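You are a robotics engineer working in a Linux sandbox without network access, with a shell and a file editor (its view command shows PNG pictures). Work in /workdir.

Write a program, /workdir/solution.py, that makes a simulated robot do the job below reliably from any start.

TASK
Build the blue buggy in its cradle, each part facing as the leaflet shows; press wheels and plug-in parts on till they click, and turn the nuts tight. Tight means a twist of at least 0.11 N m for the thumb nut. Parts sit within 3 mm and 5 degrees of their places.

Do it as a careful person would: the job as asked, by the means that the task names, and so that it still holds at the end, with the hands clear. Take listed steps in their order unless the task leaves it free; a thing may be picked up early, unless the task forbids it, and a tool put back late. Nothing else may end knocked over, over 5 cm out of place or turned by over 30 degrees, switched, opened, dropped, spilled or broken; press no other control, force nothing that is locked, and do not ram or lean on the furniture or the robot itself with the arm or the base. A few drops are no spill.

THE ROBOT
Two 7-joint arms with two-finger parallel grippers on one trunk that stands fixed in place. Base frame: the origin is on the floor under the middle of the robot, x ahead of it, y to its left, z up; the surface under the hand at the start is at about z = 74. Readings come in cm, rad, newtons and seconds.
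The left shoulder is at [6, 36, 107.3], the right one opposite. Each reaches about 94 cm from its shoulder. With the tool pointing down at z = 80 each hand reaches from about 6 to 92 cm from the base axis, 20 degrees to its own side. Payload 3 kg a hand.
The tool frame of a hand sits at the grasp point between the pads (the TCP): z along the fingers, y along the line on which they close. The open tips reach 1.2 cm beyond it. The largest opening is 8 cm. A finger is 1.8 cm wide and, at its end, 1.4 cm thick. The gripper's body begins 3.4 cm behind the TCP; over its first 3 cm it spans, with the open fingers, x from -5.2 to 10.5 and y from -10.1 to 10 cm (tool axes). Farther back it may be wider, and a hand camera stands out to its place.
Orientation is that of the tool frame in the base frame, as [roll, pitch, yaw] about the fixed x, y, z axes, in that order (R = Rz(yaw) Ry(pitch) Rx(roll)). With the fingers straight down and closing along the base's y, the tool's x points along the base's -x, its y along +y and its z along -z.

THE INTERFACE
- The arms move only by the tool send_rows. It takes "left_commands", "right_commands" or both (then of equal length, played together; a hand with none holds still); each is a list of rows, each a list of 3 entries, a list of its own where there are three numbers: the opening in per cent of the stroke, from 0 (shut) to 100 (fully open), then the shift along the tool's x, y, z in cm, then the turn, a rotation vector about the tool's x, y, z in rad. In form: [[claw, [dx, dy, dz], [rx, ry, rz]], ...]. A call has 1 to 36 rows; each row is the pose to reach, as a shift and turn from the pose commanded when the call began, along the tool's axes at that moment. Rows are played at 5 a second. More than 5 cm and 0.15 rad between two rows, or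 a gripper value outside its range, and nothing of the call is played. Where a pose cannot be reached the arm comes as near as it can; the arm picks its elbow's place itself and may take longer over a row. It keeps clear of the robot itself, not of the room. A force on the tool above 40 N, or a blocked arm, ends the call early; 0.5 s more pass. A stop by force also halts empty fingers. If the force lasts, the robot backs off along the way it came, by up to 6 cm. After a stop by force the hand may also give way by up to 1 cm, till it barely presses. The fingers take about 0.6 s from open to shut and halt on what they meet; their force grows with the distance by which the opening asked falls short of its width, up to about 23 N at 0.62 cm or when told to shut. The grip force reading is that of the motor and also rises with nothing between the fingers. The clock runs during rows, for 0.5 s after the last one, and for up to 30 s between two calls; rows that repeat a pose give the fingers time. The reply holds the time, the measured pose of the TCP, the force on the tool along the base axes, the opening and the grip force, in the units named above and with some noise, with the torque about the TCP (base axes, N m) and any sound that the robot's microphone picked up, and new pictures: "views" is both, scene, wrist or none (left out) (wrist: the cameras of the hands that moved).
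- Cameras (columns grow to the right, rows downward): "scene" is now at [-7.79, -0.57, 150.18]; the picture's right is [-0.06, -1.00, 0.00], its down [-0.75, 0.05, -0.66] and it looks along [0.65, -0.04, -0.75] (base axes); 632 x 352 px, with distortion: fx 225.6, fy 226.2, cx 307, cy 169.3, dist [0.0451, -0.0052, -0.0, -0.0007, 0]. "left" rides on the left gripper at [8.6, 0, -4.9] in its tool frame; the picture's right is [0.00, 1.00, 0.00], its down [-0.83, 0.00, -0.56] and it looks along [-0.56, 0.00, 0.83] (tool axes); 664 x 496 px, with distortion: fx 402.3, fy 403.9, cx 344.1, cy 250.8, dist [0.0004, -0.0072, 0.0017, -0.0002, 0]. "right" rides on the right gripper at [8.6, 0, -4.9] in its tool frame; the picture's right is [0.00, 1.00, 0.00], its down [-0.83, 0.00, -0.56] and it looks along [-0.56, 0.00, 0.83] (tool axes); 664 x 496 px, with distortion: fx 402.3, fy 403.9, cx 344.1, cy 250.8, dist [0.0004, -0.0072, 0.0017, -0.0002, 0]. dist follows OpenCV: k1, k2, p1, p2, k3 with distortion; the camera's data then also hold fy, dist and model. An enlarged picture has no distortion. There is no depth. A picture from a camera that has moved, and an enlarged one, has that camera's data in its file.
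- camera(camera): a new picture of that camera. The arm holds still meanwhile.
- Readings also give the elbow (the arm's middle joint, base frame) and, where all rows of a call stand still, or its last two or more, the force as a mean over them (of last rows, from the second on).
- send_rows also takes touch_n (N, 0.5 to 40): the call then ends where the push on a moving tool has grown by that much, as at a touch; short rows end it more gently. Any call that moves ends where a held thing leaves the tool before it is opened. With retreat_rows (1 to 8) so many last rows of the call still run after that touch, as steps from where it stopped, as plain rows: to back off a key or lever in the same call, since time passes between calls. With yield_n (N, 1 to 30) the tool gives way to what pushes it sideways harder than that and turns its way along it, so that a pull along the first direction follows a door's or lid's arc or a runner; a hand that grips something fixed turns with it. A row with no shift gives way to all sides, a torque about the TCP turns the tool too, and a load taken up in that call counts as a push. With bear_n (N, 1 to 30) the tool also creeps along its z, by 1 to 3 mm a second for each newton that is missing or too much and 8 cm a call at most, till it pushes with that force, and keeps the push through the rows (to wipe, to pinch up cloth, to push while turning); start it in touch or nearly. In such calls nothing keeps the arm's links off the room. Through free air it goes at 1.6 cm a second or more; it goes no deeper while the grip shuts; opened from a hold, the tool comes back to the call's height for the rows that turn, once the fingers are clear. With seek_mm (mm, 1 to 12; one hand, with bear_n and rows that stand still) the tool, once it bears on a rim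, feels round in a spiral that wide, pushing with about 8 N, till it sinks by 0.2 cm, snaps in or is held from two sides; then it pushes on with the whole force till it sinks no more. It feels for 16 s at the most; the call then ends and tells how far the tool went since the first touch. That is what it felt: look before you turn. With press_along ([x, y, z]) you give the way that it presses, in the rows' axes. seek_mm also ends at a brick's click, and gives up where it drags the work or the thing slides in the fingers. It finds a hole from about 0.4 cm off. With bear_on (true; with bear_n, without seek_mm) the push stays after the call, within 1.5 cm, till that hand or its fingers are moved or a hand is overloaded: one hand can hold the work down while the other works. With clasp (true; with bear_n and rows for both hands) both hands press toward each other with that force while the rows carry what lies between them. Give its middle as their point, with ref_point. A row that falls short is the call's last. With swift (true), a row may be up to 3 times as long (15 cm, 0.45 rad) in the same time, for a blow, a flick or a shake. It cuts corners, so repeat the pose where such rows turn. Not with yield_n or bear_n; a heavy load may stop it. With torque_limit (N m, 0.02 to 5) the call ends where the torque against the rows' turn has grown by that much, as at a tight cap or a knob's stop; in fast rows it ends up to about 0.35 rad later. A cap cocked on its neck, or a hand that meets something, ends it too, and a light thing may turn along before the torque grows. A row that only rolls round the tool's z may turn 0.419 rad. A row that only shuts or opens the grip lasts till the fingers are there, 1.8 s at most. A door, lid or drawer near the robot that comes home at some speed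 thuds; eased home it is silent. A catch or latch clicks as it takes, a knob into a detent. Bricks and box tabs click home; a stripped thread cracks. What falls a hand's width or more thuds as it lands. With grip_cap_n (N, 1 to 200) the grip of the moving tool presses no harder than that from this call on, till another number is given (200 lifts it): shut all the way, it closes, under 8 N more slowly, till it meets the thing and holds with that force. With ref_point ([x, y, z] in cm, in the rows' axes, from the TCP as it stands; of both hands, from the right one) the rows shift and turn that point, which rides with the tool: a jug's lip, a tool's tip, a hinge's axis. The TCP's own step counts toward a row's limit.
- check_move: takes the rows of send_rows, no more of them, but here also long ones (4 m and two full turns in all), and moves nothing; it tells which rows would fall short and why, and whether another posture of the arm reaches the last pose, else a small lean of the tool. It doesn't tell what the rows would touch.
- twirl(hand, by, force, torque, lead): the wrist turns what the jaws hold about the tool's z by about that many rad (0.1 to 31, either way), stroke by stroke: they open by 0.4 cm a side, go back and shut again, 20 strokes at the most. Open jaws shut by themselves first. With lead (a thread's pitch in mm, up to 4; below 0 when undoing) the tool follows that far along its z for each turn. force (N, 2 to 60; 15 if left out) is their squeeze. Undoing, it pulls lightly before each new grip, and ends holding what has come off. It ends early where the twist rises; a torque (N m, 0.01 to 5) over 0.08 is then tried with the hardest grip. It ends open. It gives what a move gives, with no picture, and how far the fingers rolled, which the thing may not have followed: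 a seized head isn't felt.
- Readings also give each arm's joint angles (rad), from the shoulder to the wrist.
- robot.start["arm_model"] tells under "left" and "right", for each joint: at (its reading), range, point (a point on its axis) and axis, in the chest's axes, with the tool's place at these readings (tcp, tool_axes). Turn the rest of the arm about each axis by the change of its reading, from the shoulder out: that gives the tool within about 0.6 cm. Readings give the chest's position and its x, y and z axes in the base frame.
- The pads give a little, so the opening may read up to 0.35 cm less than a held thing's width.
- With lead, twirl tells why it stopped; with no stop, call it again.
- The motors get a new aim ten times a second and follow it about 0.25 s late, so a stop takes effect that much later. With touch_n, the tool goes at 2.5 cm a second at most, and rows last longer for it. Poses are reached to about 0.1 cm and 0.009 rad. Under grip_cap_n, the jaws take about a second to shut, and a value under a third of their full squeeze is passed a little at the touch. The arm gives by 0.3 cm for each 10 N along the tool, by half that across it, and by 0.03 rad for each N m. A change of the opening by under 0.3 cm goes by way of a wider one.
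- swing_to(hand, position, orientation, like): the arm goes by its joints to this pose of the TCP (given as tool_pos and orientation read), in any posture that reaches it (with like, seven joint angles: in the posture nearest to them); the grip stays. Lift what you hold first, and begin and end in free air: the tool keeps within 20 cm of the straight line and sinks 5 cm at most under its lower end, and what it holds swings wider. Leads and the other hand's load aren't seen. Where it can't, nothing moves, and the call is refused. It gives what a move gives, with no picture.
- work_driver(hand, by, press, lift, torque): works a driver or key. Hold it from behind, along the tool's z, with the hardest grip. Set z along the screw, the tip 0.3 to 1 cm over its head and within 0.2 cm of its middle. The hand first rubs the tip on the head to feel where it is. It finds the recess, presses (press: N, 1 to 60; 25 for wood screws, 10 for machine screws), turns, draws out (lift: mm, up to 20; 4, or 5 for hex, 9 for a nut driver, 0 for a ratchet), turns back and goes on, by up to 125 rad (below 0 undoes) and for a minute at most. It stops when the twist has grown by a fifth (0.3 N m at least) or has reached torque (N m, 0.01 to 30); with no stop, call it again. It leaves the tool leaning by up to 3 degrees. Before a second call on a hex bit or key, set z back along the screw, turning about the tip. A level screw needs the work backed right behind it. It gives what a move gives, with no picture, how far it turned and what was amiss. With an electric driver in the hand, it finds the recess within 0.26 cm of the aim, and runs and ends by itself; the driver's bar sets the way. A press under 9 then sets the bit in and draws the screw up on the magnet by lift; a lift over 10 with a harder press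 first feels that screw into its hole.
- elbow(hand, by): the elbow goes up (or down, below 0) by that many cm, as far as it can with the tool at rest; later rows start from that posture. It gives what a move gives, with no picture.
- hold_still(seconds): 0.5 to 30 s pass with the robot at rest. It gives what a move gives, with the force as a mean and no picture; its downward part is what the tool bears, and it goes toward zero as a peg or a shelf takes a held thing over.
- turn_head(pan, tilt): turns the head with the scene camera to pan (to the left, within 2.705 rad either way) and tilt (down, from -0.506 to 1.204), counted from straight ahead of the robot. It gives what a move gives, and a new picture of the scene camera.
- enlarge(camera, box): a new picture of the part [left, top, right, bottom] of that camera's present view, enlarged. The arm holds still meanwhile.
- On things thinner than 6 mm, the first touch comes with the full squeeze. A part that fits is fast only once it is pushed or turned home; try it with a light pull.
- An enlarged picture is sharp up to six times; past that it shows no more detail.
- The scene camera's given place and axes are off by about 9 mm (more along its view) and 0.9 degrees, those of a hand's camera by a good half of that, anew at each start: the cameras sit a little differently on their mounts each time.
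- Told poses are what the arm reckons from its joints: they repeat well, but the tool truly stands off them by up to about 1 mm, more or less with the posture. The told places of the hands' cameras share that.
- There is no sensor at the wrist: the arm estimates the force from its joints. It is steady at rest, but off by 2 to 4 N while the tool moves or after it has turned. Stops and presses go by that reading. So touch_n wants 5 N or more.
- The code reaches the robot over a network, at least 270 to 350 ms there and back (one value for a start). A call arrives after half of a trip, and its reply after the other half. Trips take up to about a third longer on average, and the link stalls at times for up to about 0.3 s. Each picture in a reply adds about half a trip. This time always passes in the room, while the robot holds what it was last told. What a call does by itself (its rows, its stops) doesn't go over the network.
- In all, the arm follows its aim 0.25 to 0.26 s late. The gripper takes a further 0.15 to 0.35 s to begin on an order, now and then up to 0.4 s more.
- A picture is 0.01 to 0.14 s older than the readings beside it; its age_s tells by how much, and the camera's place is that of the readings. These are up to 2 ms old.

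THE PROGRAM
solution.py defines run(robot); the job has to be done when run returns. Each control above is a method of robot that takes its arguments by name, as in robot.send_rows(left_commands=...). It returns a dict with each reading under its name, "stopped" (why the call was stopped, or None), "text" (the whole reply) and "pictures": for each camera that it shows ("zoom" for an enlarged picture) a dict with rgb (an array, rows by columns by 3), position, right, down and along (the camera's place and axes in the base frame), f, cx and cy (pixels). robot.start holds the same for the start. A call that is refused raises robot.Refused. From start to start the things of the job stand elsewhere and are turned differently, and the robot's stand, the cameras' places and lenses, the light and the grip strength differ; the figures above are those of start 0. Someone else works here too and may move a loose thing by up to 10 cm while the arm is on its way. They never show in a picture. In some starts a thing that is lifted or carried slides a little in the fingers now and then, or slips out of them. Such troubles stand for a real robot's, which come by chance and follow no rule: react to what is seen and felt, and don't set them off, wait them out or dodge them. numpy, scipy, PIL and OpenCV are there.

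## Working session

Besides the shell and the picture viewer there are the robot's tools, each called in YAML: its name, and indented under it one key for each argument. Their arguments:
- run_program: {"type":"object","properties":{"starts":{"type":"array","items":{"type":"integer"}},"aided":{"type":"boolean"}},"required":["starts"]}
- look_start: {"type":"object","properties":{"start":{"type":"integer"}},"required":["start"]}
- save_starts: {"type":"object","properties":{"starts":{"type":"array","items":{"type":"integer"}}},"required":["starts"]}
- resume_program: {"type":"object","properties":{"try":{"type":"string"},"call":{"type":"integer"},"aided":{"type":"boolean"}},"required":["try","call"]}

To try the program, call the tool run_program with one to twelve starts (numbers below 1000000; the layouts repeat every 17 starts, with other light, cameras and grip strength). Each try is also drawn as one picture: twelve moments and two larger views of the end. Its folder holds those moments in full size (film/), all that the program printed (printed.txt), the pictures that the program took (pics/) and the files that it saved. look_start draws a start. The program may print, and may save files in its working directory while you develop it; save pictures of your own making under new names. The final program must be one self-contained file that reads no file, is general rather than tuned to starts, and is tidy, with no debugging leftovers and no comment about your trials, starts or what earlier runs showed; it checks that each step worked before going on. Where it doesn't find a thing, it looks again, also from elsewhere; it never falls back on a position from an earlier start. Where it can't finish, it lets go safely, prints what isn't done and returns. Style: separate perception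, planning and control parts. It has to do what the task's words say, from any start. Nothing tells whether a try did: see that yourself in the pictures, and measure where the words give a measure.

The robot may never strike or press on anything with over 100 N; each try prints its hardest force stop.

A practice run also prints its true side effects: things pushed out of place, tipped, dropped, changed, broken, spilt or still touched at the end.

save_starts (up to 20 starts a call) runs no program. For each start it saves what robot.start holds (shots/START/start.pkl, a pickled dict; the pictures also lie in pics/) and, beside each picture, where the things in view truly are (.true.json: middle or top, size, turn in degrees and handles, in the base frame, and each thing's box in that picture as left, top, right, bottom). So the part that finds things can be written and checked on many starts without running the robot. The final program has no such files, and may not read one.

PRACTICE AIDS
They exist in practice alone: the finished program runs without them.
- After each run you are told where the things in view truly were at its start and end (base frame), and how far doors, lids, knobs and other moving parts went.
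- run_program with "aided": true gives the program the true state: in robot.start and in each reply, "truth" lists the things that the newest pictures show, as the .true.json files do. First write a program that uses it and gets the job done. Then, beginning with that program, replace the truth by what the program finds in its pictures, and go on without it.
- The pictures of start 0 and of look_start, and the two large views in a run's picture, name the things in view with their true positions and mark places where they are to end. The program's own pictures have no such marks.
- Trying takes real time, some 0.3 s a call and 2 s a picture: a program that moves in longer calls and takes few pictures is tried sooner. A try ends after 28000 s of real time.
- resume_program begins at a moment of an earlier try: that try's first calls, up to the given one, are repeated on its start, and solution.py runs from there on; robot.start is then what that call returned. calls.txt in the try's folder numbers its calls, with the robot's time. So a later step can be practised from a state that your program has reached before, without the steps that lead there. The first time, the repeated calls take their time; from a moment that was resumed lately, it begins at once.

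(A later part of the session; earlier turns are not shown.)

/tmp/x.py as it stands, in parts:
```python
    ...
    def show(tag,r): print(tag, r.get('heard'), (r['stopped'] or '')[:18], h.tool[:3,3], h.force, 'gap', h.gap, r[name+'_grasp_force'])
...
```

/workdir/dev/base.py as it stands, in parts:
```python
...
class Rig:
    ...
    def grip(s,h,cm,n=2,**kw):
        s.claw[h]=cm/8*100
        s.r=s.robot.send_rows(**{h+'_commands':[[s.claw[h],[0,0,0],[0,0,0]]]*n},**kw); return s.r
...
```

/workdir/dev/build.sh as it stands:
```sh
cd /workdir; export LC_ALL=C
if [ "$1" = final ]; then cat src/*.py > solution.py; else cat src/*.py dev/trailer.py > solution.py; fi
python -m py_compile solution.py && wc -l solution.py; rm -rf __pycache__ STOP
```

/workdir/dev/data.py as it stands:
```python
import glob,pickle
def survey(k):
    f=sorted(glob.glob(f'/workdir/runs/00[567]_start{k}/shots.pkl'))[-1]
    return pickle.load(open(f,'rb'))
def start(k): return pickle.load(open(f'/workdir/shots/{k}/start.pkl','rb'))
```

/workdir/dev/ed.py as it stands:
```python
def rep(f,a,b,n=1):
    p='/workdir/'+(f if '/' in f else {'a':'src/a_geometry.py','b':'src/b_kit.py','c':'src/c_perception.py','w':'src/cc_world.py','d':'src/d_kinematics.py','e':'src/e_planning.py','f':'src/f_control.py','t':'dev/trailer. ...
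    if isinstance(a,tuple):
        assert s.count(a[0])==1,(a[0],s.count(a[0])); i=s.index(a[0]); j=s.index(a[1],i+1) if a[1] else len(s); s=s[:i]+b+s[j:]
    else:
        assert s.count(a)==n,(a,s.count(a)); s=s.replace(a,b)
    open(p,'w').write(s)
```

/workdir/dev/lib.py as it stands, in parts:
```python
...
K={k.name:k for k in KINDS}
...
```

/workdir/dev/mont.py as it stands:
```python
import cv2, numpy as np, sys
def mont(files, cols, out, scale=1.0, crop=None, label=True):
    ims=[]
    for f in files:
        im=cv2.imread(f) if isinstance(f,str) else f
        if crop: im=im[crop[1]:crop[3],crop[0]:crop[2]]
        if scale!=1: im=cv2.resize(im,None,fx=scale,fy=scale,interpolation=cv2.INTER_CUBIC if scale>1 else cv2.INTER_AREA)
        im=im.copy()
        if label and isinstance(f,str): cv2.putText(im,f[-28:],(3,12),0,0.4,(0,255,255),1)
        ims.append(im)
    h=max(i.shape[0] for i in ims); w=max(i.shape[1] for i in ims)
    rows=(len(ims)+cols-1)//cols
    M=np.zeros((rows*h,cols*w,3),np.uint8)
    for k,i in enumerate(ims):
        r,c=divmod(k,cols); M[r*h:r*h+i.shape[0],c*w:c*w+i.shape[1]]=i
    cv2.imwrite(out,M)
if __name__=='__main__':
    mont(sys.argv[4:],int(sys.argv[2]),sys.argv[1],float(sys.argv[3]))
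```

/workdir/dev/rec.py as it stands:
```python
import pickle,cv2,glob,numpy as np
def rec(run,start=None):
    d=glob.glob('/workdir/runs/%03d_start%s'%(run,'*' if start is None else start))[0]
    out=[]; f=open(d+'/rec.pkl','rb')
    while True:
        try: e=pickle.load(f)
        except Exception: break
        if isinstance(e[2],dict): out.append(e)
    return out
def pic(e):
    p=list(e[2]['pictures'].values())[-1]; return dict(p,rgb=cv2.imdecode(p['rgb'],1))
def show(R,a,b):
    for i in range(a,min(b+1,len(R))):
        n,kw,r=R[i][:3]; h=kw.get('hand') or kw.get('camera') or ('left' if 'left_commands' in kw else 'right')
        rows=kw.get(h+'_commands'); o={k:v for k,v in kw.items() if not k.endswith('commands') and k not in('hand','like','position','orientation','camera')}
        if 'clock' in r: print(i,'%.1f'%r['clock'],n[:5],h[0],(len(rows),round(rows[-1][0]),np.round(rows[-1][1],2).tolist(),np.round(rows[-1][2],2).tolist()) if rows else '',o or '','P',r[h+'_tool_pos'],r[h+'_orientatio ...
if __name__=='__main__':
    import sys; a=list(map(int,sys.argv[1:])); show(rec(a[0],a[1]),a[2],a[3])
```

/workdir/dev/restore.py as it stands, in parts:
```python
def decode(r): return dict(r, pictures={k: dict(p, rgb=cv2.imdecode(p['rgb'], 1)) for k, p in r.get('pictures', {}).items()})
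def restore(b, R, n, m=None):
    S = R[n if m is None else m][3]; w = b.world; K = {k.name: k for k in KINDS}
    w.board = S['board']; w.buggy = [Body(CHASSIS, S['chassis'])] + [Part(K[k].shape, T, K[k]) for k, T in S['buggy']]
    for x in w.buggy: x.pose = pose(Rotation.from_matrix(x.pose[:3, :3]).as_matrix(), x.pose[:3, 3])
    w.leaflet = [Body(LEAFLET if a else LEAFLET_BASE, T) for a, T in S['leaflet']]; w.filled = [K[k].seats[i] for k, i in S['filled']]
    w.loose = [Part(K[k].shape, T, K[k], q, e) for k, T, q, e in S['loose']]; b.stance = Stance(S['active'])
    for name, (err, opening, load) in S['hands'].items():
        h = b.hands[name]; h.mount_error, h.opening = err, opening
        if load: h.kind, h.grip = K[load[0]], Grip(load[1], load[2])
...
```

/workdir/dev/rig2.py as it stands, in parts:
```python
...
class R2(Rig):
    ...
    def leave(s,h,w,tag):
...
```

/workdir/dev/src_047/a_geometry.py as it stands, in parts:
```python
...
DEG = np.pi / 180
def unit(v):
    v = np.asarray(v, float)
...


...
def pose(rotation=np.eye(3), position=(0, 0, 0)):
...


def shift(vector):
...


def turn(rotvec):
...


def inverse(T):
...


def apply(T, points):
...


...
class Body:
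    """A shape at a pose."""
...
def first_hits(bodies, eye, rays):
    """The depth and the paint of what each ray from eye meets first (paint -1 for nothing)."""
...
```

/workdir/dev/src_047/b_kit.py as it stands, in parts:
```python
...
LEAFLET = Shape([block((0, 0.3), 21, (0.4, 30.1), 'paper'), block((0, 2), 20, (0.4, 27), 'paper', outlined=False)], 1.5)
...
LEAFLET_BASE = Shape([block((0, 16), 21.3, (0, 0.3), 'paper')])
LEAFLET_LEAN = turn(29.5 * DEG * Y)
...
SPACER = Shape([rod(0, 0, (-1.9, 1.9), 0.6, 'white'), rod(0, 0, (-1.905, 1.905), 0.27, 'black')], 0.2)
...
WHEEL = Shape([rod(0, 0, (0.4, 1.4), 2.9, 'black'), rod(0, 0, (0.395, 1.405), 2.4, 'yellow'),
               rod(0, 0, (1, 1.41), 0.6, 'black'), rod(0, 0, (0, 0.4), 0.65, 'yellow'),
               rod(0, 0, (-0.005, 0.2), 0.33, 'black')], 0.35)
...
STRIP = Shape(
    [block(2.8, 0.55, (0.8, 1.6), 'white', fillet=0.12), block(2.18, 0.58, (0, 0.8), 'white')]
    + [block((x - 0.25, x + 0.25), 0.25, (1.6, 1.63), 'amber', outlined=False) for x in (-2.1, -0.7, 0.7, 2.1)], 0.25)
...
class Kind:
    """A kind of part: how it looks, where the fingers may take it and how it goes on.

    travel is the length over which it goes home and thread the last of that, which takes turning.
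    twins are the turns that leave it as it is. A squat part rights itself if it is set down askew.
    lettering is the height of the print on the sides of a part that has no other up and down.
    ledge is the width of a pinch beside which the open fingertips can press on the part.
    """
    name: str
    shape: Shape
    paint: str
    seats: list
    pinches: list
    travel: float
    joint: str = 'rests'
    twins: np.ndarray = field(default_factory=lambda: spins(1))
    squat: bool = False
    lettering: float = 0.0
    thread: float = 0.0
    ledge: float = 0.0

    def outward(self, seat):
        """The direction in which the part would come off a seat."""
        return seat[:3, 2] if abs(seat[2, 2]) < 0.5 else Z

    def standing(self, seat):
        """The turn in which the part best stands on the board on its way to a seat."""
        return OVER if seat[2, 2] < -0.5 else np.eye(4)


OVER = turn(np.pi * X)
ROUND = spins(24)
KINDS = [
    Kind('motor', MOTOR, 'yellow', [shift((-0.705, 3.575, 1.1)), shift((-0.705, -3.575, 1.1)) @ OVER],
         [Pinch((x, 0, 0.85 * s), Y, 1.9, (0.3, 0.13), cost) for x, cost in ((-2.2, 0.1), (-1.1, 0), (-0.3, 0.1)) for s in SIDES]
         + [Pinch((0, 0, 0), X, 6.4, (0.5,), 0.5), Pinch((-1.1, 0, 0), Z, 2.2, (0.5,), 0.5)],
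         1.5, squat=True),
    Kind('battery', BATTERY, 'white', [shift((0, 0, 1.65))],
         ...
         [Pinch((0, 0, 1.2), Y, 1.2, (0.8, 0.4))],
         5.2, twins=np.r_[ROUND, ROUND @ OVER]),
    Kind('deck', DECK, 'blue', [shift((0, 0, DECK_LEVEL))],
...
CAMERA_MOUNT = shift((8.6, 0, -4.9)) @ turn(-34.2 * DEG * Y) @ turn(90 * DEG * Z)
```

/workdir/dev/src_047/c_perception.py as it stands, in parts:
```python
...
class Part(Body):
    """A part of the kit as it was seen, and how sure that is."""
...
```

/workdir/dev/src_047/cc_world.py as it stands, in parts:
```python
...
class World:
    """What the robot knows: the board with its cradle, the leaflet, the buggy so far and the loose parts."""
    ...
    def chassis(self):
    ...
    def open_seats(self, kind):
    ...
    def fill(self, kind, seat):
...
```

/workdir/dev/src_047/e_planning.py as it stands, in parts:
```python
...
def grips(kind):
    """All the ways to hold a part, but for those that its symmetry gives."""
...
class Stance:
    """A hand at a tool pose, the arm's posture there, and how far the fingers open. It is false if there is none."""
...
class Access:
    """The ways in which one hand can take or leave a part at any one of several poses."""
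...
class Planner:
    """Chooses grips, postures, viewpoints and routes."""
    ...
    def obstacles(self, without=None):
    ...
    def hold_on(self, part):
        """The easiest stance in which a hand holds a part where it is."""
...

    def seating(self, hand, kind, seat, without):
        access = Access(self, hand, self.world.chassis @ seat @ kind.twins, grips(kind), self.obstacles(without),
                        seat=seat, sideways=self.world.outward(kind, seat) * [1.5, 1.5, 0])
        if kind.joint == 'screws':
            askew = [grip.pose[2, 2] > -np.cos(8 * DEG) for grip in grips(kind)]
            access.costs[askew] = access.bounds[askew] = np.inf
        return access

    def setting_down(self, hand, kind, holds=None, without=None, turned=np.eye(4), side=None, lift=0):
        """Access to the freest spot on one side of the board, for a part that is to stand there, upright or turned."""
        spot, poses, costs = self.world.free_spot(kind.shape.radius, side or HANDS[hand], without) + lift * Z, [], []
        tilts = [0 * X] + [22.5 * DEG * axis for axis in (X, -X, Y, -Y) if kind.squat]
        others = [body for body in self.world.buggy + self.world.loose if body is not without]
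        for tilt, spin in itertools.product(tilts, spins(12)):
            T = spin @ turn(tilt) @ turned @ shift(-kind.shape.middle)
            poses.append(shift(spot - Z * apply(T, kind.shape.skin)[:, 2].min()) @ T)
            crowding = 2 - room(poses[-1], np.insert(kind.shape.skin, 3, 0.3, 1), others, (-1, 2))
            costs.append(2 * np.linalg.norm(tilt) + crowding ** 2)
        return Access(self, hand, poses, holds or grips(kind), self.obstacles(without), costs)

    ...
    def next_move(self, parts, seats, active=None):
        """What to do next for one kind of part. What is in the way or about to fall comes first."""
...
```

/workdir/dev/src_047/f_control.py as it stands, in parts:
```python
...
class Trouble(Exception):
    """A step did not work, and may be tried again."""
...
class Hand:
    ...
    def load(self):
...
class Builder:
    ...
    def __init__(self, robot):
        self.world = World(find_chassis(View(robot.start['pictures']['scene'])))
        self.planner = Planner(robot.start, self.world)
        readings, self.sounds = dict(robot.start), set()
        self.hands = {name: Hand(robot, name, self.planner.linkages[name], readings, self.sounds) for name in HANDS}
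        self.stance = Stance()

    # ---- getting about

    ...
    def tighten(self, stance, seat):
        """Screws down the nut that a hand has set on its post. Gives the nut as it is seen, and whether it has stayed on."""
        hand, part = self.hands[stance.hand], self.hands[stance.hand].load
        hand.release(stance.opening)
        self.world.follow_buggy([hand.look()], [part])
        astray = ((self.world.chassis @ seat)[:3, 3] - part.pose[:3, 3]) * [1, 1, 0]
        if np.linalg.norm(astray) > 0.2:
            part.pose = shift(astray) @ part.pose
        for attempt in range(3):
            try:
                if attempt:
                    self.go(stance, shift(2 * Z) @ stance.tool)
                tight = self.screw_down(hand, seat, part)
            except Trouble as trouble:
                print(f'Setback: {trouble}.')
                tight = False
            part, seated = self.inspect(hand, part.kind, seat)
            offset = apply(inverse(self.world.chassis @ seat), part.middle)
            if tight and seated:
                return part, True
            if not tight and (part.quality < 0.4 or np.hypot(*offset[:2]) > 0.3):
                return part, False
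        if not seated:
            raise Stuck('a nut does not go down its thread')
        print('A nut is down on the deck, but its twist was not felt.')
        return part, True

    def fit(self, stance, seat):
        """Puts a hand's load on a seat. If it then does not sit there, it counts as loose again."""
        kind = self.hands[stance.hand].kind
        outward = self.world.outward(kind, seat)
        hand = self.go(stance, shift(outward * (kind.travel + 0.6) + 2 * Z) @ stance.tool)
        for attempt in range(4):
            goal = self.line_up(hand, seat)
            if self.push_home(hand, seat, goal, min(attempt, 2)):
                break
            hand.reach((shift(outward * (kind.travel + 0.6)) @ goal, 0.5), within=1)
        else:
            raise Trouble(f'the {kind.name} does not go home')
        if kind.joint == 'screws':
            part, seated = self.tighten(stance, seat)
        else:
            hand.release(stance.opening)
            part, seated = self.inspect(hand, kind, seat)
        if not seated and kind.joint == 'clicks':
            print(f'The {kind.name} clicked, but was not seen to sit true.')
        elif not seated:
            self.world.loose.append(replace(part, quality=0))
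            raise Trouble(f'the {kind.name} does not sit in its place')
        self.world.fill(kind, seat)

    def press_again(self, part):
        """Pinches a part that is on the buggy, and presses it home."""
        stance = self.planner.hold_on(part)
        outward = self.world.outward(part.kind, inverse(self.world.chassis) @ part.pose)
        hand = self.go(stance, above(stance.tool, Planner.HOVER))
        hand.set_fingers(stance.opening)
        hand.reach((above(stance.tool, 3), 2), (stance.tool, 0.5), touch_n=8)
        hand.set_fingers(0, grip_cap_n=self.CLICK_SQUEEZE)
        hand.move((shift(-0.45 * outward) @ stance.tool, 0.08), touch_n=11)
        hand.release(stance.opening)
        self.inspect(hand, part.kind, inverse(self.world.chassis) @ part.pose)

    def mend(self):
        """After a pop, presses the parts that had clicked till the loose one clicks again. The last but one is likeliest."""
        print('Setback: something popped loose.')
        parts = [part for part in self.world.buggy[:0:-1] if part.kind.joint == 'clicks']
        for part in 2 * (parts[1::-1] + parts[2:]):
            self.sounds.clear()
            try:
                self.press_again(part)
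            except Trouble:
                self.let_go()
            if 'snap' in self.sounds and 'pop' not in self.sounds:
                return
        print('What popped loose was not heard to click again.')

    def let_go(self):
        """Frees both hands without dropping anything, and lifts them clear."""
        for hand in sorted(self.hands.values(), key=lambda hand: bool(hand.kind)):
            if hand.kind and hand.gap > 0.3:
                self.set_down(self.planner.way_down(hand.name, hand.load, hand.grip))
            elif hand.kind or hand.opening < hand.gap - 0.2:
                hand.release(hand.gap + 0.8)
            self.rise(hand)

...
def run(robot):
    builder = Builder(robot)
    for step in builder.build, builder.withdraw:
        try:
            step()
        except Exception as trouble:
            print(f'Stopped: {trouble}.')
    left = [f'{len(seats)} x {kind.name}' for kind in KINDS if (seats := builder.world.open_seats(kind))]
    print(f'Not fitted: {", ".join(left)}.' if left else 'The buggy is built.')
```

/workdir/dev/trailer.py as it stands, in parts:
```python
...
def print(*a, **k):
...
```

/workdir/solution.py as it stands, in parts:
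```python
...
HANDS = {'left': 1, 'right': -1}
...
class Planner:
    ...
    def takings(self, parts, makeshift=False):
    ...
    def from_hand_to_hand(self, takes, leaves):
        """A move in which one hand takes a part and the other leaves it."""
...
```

```bash
cd /workdir && (python dev/t22.py -1 2 9 10 16 > /tmp/old.txt &) ; sleep 3; python - <<'E'
import sys; sys.path.insert(0,'dev')
from ed import rep
rep('b','''    ledge is the width of a pinch beside which the open fingertips can press on the part.
''','''    ledge is the width of a pinch beside which the open fingertips can press on the part.
    The tilt of a slender part does not show in a view from its end.
''')
rep('b','''    ledge: float = 0.0
''','''    ledge: float = 0.0
    slender: bool = False
''')
rep('b','5.2, twins=np.r_[ROUND, ROUND @ OVER]),','5.2, twins=np.r_[ROUND, ROUND @ OVER], slender=True),')
rep('e',('    def seating(self, hand, kind, seat, without):','    def setting_down('),'''    def blind(self, kind, seat, tools):
        """For tool poses that seat a part, whether the buggy hides it from the camera, or its tilt would not show."""
        home = self.world.chassis @ seat
        middle = apply(home, kind.shape.middle) + kind.travel * self.world.outward(kind, seat)
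        eyes = (tools @ CAMERA_MOUNT)[:, :3, 3]
        hidden = np.isfinite(first_hits(self.world.buggy[1:], middle, unit(eyes - middle))[0])
        end_on = np.abs(unit(eyes - home[:3, 3]) @ home[:3, 2]) > np.cos(11 * DEG)
        return hidden | end_on & kind.slender

    def seating(self, hand, kind, seat, without):
        access = Access(self, hand, self.world.chassis @ seat @ kind.twins, grips(kind), self.obstacles(without),
                        seat=seat, sideways=self.world.outward(kind, seat) * [1.5, 1.5, 0])
        if kind.joint == 'screws':
            access.costs[[grip.pose[2, 2] > -np.cos(8 * DEG) for grip in grips(kind)]] = np.inf
        possible = np.isfinite(access.costs)
        access.costs[possible] += self.EASY * self.blind(kind, seat, access.tools[possible])
        access.bounds = access.costs.min(1)
        return access

''')
rep('f','''        stance = self.planner.hold_on(part)
''','''        stance = self.planner.hold_on(part)
        if not stance:
            raise Trouble(f'no hand can get at the {part.kind.name}')
''')
rep('f',('    def mend(self):','    def let_go(self):'),'''    def mend(self):
        """After a pop, presses every plug-in part again, as several may be loose, and the wheels too if none clicks."""
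        print('Setback: something popped loose.')
        parts = [part for part in self.world.buggy[1:] if part.kind.joint == 'clicks']
        wheels = [part for part in parts if part.shape is WHEEL]
        for group in 2 * [[part for part in parts if part not in wheels], wheels]:
            if group is wheels and 'snap' in self.sounds and parts != wheels:
                continue
            self.sounds.clear()
            for part in group:
                try:
                    self.press_again(part)
                except Trouble as trouble:
                    print(f'Setback: {trouble}.')
                    self.let_go()
            if 'snap' in self.sounds and 'pop' not in self.sounds:
                return
        self.doubts.append('What popped loose was not heard to click again.')

''')
rep('f',('        for group in 2 * [[part','        self.doubts.append(\'What popped'),'''        for _ in range(2):
            self.sounds.clear()
            for part in sorted(parts, key=lambda part: part in wheels):
                try:
                    if part not in wheels or 'snap' not in self.sounds:
                        self.press_again(part)
                except Trouble as trouble:
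                    print(f'Setback: {trouble}.')
                    self.let_go()
            if 'snap' in self.sounds and 'pop' not in self.sounds:
                return
''')
rep('f',"print('A nut is down on the deck, but its twist was not felt.')","self.doubts.append('A nut is down on the deck, but its twist was not felt.')")
rep('f',"print(f'The {kind.name} clicked, but was not seen to sit true.')","self.doubts.append(f'The {kind.name} clicked, but was not seen to sit true.')")
rep('f','''        self.stance = Stance()

''','''        self.stance, self.doubts = Stance(), []

''')
rep('f',"""    print(f'Not fitted: {", ".join(left)}.' if left else 'The buggy is built.')""","""    report = builder.doubts + ([f'Not fitted: {", ".join(left)}.'] if left else [])
    print(' '.join(report) or 'The buggy is built.')""")
E
python dev/t22.py -1 2 9 10 16 > /tmp/new.txt; sleep 2; diff <(sed 's/ [0-9.]*s$//' /tmp/old.txt) <(sed 's/ [0-9.]*s$//' /tmp/new.txt); grep -E "^[0-9]+ [0-9]+s" /tmp/old.txt /tmp/new.txt
```

```text
47,48c47,48
< 9 strip [13. 20. -2.] | l lean  0 w5.6+1.4 c0.0+0.3 | l lean  0 w5.6+0.5 c0.7+0.3 [ 0.  -4.2] 
< 9 strip [-11.  -2.  -2.] | l lean 23 w5.6+1.4 c3.0+0.3 | l lean 23 w5.6+0.5 c1.0+0.3 [0.  4.2] 
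---
> 9 strip [13. 20. -2.] | l lean  0 w5.6+1.4 c0.0+0.3 | l lean  0 w5.6+0.5 c0.7+0.3 [0.  4.2] 
> 9 strip [-11.  -2.  -2.] | r lean 23 w5.6+1.4 c1.6+0.3 | r lean 22 w5.6+0.5 c0.9+0.3 [ 0.  -4.2] 
69c69
< 10 strip [ 9. 24. -2.] | l lean  0 w5.6+1.4 c0.0+0.3 | l lean  0 w5.6+0.5 c0.7+0.3 [ 0.  -4.2] 
---
> 10 strip [ 9. 24. -2.] | l lean 11 w5.6+1.4 c0.0+0.3 | l lean 11 w5.6+0.5 c0.7+0.3 [ 0.  -4.2] 
94c94
< 16 strip [  4. -18.  -2.] | r lean  0 w5.6+1.4 c0.1+0.3 | r lean  0 w5.6+0.5 c0.8+0.3 [0.  4.2] 
---
> 16 strip [  4. -18.  -2.] | r lean 11 w5.6+1.4 c0.1+0.3 | r lean 11 w5.6+0.5 c0.7+0.3 [0.  4.2] 
/tmp/old.txt:2 27s
/tmp/old.txt:9 56s
/tmp/old.txt:10 28s
/tmp/old.txt:16 68s
/tmp/new.txt:2 27s
/tmp/new.txt:9 54s
/tmp/new.txt:10 27s
/tmp/new.txt:16 65s
```

```bash
cd /workdir && grep -E "spacer.*(HAND|SPOT)" /tmp/new.txt; (python dev/t22.py -1 0 1 3 4 5 6 7 > /tmp/new2.txt &) ; cat > dev/t62.py <<'E'
exec(open('/workdir/dev/lib.py').read())
def desc(s):
    if not s: return 'NONE'
    T=s.tool; return '%s lean %2.0f w%.1f+%.1f c%.1f+%.1f'%(s.hand[0],np.arccos(np.clip(-T[2,2],-1,1))/DEG,s.grip.width,s.opening-s.grip.width,s.cost,s.grip.cost)
def world(k):
    c,err,b,l,P=pickle.load(open(f'/workdir/dev/stock{k}.pkl','rb'))
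    w=World(c); w.leaflet=[Body(LEAFLET,l),Body(LEAFLET_BASE,l@inverse(LEAFLET_LEAN))]; return w,Planner(start_data(k),w),P
for k in 9,13,2:
    w,pl,P=world(k)
    for kind in KINDS:
        for s in kind.seats: w.fill(kind,s)
    print(k,[(p.kind.name,desc(pl.hold_on(p))) for p in w.buggy[1:] if p.kind.joint=='clicks'],flush=True)
for k,at,yaw in (9,(62.3,47,74.6),0),(10,(36.1,30.9,74.6),0),(9,(55,28,76.4),1),(16,(45,-15,76.4),0.5):
    w,pl,P=world(k)
    for kind in KINDS[:3]:
        for s in kind.seats[:3]: w.fill(kind,s)
    sp=K['spacer']; w.loose=[Part(SPACER,shift(at)@turn(yaw*Z)@turn(np.pi/2*X),sp)]
    m=pl.next_move(w.loose,w.open_seats(sp),'left')
    print(k,at,desc(m.take),'|',desc(m.leave),'SPOT' if m.seat is None else 'seat','HANDOVER' if m.give else '',flush=True)
    if m: print('   sight off axis %.0f'%(np.arccos(abs(unit((m.leave.grip.pose@CAMERA_MOUNT)[:3,3])[2]))/DEG))
w,pl,P=world(16)
for kind in KINDS[:-1]:
    for s in kind.seats: w.fill(kind,s)
st=K['strip']; a=pl.seating('right',st,st.seats[0],None)
for s in sorted(filter(None,map(a.best,range(len(a.holds)))),key=lambda s:s.cost%6+s.grip.cost)[:10]:
    T=shift(1.2*Z)@s.tool; eye=(T@CAMERA_MOUNT)[:3,3]; pts=apply(T@inverse(s.grip.pose),STRIP.skin)
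    d=first_hits(w.buggy,eye,unit(pts-eye))[0]; print(desc(s),'eye',(eye-w.chassis[:3,3]).round(1),'hidden share %.2f'%np.mean(d<np.linalg.norm(pts-eye,axis=1)))
E
python dev/t62.py
```

```text
16 spacer [-17.  31.  -4.] | l lean 30 w1.2+1.4 c1.4+1.0 | l lean 30 w1.2+0.9 c0.5+1.0 SPOT  22.2s
9 [('wheel', 'l lean 34 w5.8+1.4 c0.7+0.0'), ('wheel', 'l lean 34 w5.8+1.4 c0.5+0.0'), ('computer', 'l lean  0 w6.6+1.4 c0.4+0.6'), ('driver', 'l lean  0 w1.6+1.4 c0.0+0.0'), ('sensor', 'l lean  0 w4.4+1.4 c0.0+0.0'), ('strip', 'l lean 23 w5.6+0.7 c1.1+0.3'), ('strip', 'l lean 22 w5.6+0.7 c1.0+0.3')]
13 [('wheel', 'r lean 34 w5.8+1.4 c0.5+0.0'), ('wheel', 'l lean 34 w5.8+1.4 c0.7+0.0'), ('computer', 'r lean  0 w6.6+1.4 c0.4+0.6'), ('driver', 'r lean  0 w1.6+1.4 c0.0+0.0'), ('sensor', 'l lean  0 w4.4+1.4 c0.1+0.0'), ('strip', 'r lean 22 w5.6+0.7 c1.0+0.3'), ('strip', 'l lean 23 w5.6+0.7 c1.2+0.3')]
2 [('wheel', 'r lean 34 w5.8+1.4 c0.6+0.0'), ('wheel', 'l lean 34 w5.8+1.4 c0.5+0.0'), ('computer', 'r lean  0 w6.6+1.4 c0.4+0.6'), ('driver', 'l lean  0 w1.6+1.4 c0.0+0.0'), ('sensor', 'r lean  0 w4.4+1.4 c0.0+0.0'), ('strip', 'r lean 22 w5.6+0.7 c1.1+0.3'), ('strip', 'l lean 23 w5.6+0.7 c1.0+0.3')]
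9 (62.3, 47, 74.6) l lean 23 w1.2+1.4 c0.9+0.5 | l lean 67 w1.2+0.9 c1.7+0.5 seat 
   sight off axis 12
10 (36.1, 30.9, 74.6) l lean 15 w3.8+1.4 c0.5+0.5 | l lean 15 w3.8+0.9 c0.2+0.5 SPOT 
   sight off axis 90
9 (55, 28, 76.4) l lean 23 w1.2+1.4 c1.5+0.5 | l lean 67 w1.2+0.9 c1.7+0.5 seat 
   sight off axis 12
16 (45, -15, 76.4) l lean 23 w1.2+1.4 c1.6+0.5 | l lean 67 w1.2+0.9 c1.8+0.5 seat 
   sight off axis 12
r lean 23 w5.6+0.5 c0.7+0.3 eye [-0.  -1.6 15.1] hidden share 0.00
r lean 11 w5.6+0.5 c0.7+0.3 eye [ 0.  -3.1 13.9] hidden share 0.00
r lean  0 w5.6+0.5 c6.8+0.3 eye [ 0.  -4.4 12.3] hidden share 0.19
r lean 34 w5.6+0.5 c0.9+0.3 eye [-0.   0.2 16.1] hidden share 0.00
r lean 11 w5.6+0.5 c6.9+0.3 eye [ 0.  -5.3 10.5] hidden share 0.71
r lean 23 w5.6+0.5 c0.6+0.8 eye [-0.  -2.  15.5] hidden share 0.00
r lean 23 w5.6+0.5 c0.7+0.8 eye [-0.  -1.  15.1] hidden share 0.00
r lean 45 w5.6+0.5 c1.3+0.3 eye [-0.   2.1 16.7] hidden share 0.00
r lean 34 w5.6+0.5 c0.8+0.8 eye [-0.  -0.2 16.6] hidden share 0.00
r lean 34 w5.6+0.5 c0.9+0.8 eye [-0.   0.7 15.9] hidden share 0.00
```

```bash
cd /workdir && cat > dev/t63.py <<'E'
exec(open('/workdir/dev/t62.py').read().split('for k in 9,13,2')[0])
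w,pl,P=world(9)
for kind in KINDS[:3]:
    for s in kind.seats[:3]: w.fill(kind,s)
sp=K['spacer']; part=Part(SPACER,shift((62.3,47,74.6))@turn(np.pi/2*X),sp)
w.loose=[part]+[Part(K[n].shape,T,K[n]) for n,T in P if n in('nut','strip','deck')]
t=time.time()
for m in pl.next_move([part],w.open_seats(sp),'left'),pl.from_hand_to_hand(pl.takings([part]),[pl.seating(h,sp,sp.seats[3],part) for h in HANDS]):
    print(desc(m.take),'|',desc(m.leave),'SPOT' if m.seat is None else 'seat','HANDOVER' if m.give else '',time.time()-t)
    if m: print('   sight off axis %.0f'%(np.arccos(abs(unit((m.leave.grip.pose@CAMERA_MOUNT)[:3,3])[2]))/DEG))
E
python dev/t63.py; sleep 45; grep -E "NO PLAN|strip|sensor|^[0-9]+ [0-9]+s" /tmp/new2.txt | cut -d'|' -f1,3; sh dev/build.sh final; diff dev/final_047.py solution.py; python -m pyflakes solution.py 2>&1 | head
```

```text
l lean 23 w1.2+1.4 c0.9+0.5 | l lean 67 w1.2+0.9 c1.7+0.5 seat  7.495213747024536
   sight off axis 12
l lean 34 w1.2+1.4 c1.0+0.5 | r lean 34 w1.2+0.9 c0.7+0.0 seat HANDOVER 7.495287179946899
   sight off axis 22
0 sensor [ 14. -37.  -3.] | r lean  0 w4.4+0.9 c0.2+0.0 [-5.7  0. ]  0.2s
0 strip [ 2. 39. -4.] | l lean 11 w5.6+0.5 c0.7+0.3 [ 0.  -4.2]  1.4s
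0 strip [11.  2. -2.] | l lean  0 w1.2+0.9 c0.2+0.6 SPOT  2.9s
0 strip [-11. -17.  -2.] | r lean 11 w5.6+0.5 c0.7+0.3 [0.  4.2]  0.7s
0 17s
1 sensor [  5. -38.  -3.] | r lean 11 w4.4+0.9 c0.4+0.0 [-5.7  0. ]  0.2s
1 strip [-12.  34.  -2.] | l lean 22 w5.6+0.5 c0.7+0.3 [ 0.  -4.2]  1.6s
1 strip [-12.  -3.  -2.] | l lean 34 w5.6+0.5 c1.1+0.3 [0.  4.2]  0.9s
1 20s
3 strip [ 2.  8. -2.] | r lean 34 w5.6+0.9 c0.5+0.3 SPOT  0.9s
3 sensor [  5. -36.  -4.] | r lean  0 w4.4+0.9 c0.5+0.2 SPOT  4.9s
3 sensor [  6. -17.  -2.] | r lean  0 w1.5+0.9 c0.0+0.6 [-5.7  0. ] HANDOVER 1.1 2.3s
3 strip [22. 36. -4.] | l lean  0 w5.6+0.5 c0.7+0.3 [0.  4.2]  1.2s
3 strip [-11. -15.  -2.] | r lean 22 w5.6+0.5 c0.9+0.3 [ 0.  -4.2]  0.8s
3 23s
4 sensor [ -6. -38.  -3.] | r lean 23 w1.5+0.9 c0.2+0.6 [-5.7  0. ]  1.1s
4 strip [ 6. 20. -2.] | l lean 11 w5.6+0.5 c0.7+0.3 [ 0.  -4.2]  1.3s
4 strip [ 5. 12. -2.] | l lean  0 w5.6+0.5 c0.7+0.3 [0.  4.2]  0.5s
4 27s
5 sensor [-17.  -8.  -2.] | r lean 11 w1.5+0.9 c0.3+0.6 SPOT  0.3s
5 sensor [  8. -26.  -0.] | r lean 34 w1.5+0.9 c1.2+0.6 [-5.7  0. ]  0.1s
5 strip [21. 28. -4.] | l lean  0 w5.6+0.5 c0.7+0.3 [0.  4.2]  1.4s
5 strip [-15.  14.  -2.] | r lean  0 w5.6+0.5 c0.7+0.3 [ 0.  -4.2]  1.0s
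5 22s
2319 solution.py
370a371
>     The tilt of a slender part does not show in a view from its end.
383a385
>     slender: bool = False
407c409
<          5.2, twins=np.r_[ROUND, ROUND @ OVER]),
---
>          5.2, twins=np.r_[ROUND, ROUND @ OVER], slender=True),
1433a1436,1444
>     def blind(self, kind, seat, tools):
>         """For tool poses that seat a part, whether the buggy hides it from the camera, or its tilt would not show."""
>         home = self.world.chassis @ seat
>         middle = apply(home, kind.shape.middle) + kind.travel * self.world.outward(kind, seat)
>         eyes = (tools @ CAMERA_MOUNT)[:, :3, 3]
>         hidden = np.isfinite(first_hits(self.world.buggy[1:], middle, unit(eyes - middle))[0])
>         end_on = np.abs(unit(eyes - home[:3, 3]) @ home[:3, 2]) > np.cos(11 * DEG)
>         return hidden | end_on & kind.slender
> 
1438,1439c1449,1452
<             askew = [grip.pose[2, 2] > -np.cos(8 * DEG) for grip in grips(kind)]
<             access.costs[askew] = access.bounds[askew] = np.inf
---
>             access.costs[[grip.pose[2, 2] > -np.cos(8 * DEG) for grip in grips(kind)]] = np.inf
>         possible = np.isfinite(access.costs)
>         access.costs[possible] += self.EASY * self.blind(kind, seat, access.tools[possible])
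>         access.bounds = access.costs.min(1)
1866c1879
<         self.stance = Stance()
---
>         self.stance, self.doubts = Stance(), []
2178c2191
<         print('A nut is down on the deck, but its twist was not felt.')
---
>         self.doubts.append('A nut is down on the deck, but its twist was not felt.')
2199c2212
<             print(f'The {kind.name} clicked, but was not seen to sit true.')
---
>             self.doubts.append(f'The {kind.name} clicked, but was not seen to sit true.')
2207a2221,2222
>         if not stance:
>             raise Trouble(f'no hand can get at the {part.kind.name}')
2218c2233
<         """After a pop, presses the parts that had clicked till the loose one clicks again. The last but one is likeliest."""
---
>         """After a pop, presses every plug-in part again, as several may be loose, and the wheels too if none clicks."""
2220,2221c2235,2237
<         parts = [part for part in self.world.buggy[:0:-1] if part.kind.joint == 'clicks']
<         for part in 2 * (parts[1::-1] + parts[2:]):
---
>         parts = [part for part in self.world.buggy[1:] if part.kind.joint == 'clicks']
>         wheels = [part for part in parts if part.shape is WHEEL]
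>         for _ in range(2):
2223,2226c2239,2245
<             try:
<                 self.press_again(part)
<             except Trouble:
<                 self.let_go()
---
>             for part in sorted(parts, key=lambda part: part in wheels):
>                 try:
>                     if part not in wheels or 'snap' not in self.sounds:
>                         self.press_again(part)
>                 except Trouble as trouble:
>                     print(f'Setback: {trouble}.')
>                     self.let_go()
2229c2248
<         print('What popped loose was not heard to click again.')
---
>         self.doubts.append('What popped loose was not heard to click again.')
2299c2318,2319
<     print(f'Not fitted: {", ".join(left)}.' if left else 'The buggy is built.')
---
>     report = builder.doubts + ([f'Not fitted: {", ".join(left)}.'] if left else [])
>     print(' '.join(report) or 'The buggy is built.')
python3.13: No module named pyflakes
```

```bash
cd /workdir && pkill -f dev/t22.py; grep -c "NO PLAN" /tmp/new2.txt /tmp/new.txt; python -c "import solution" && cp solution.py dev/final_049.py
```

```text
/tmp/new2.txt:0
/tmp/new.txt:0
```

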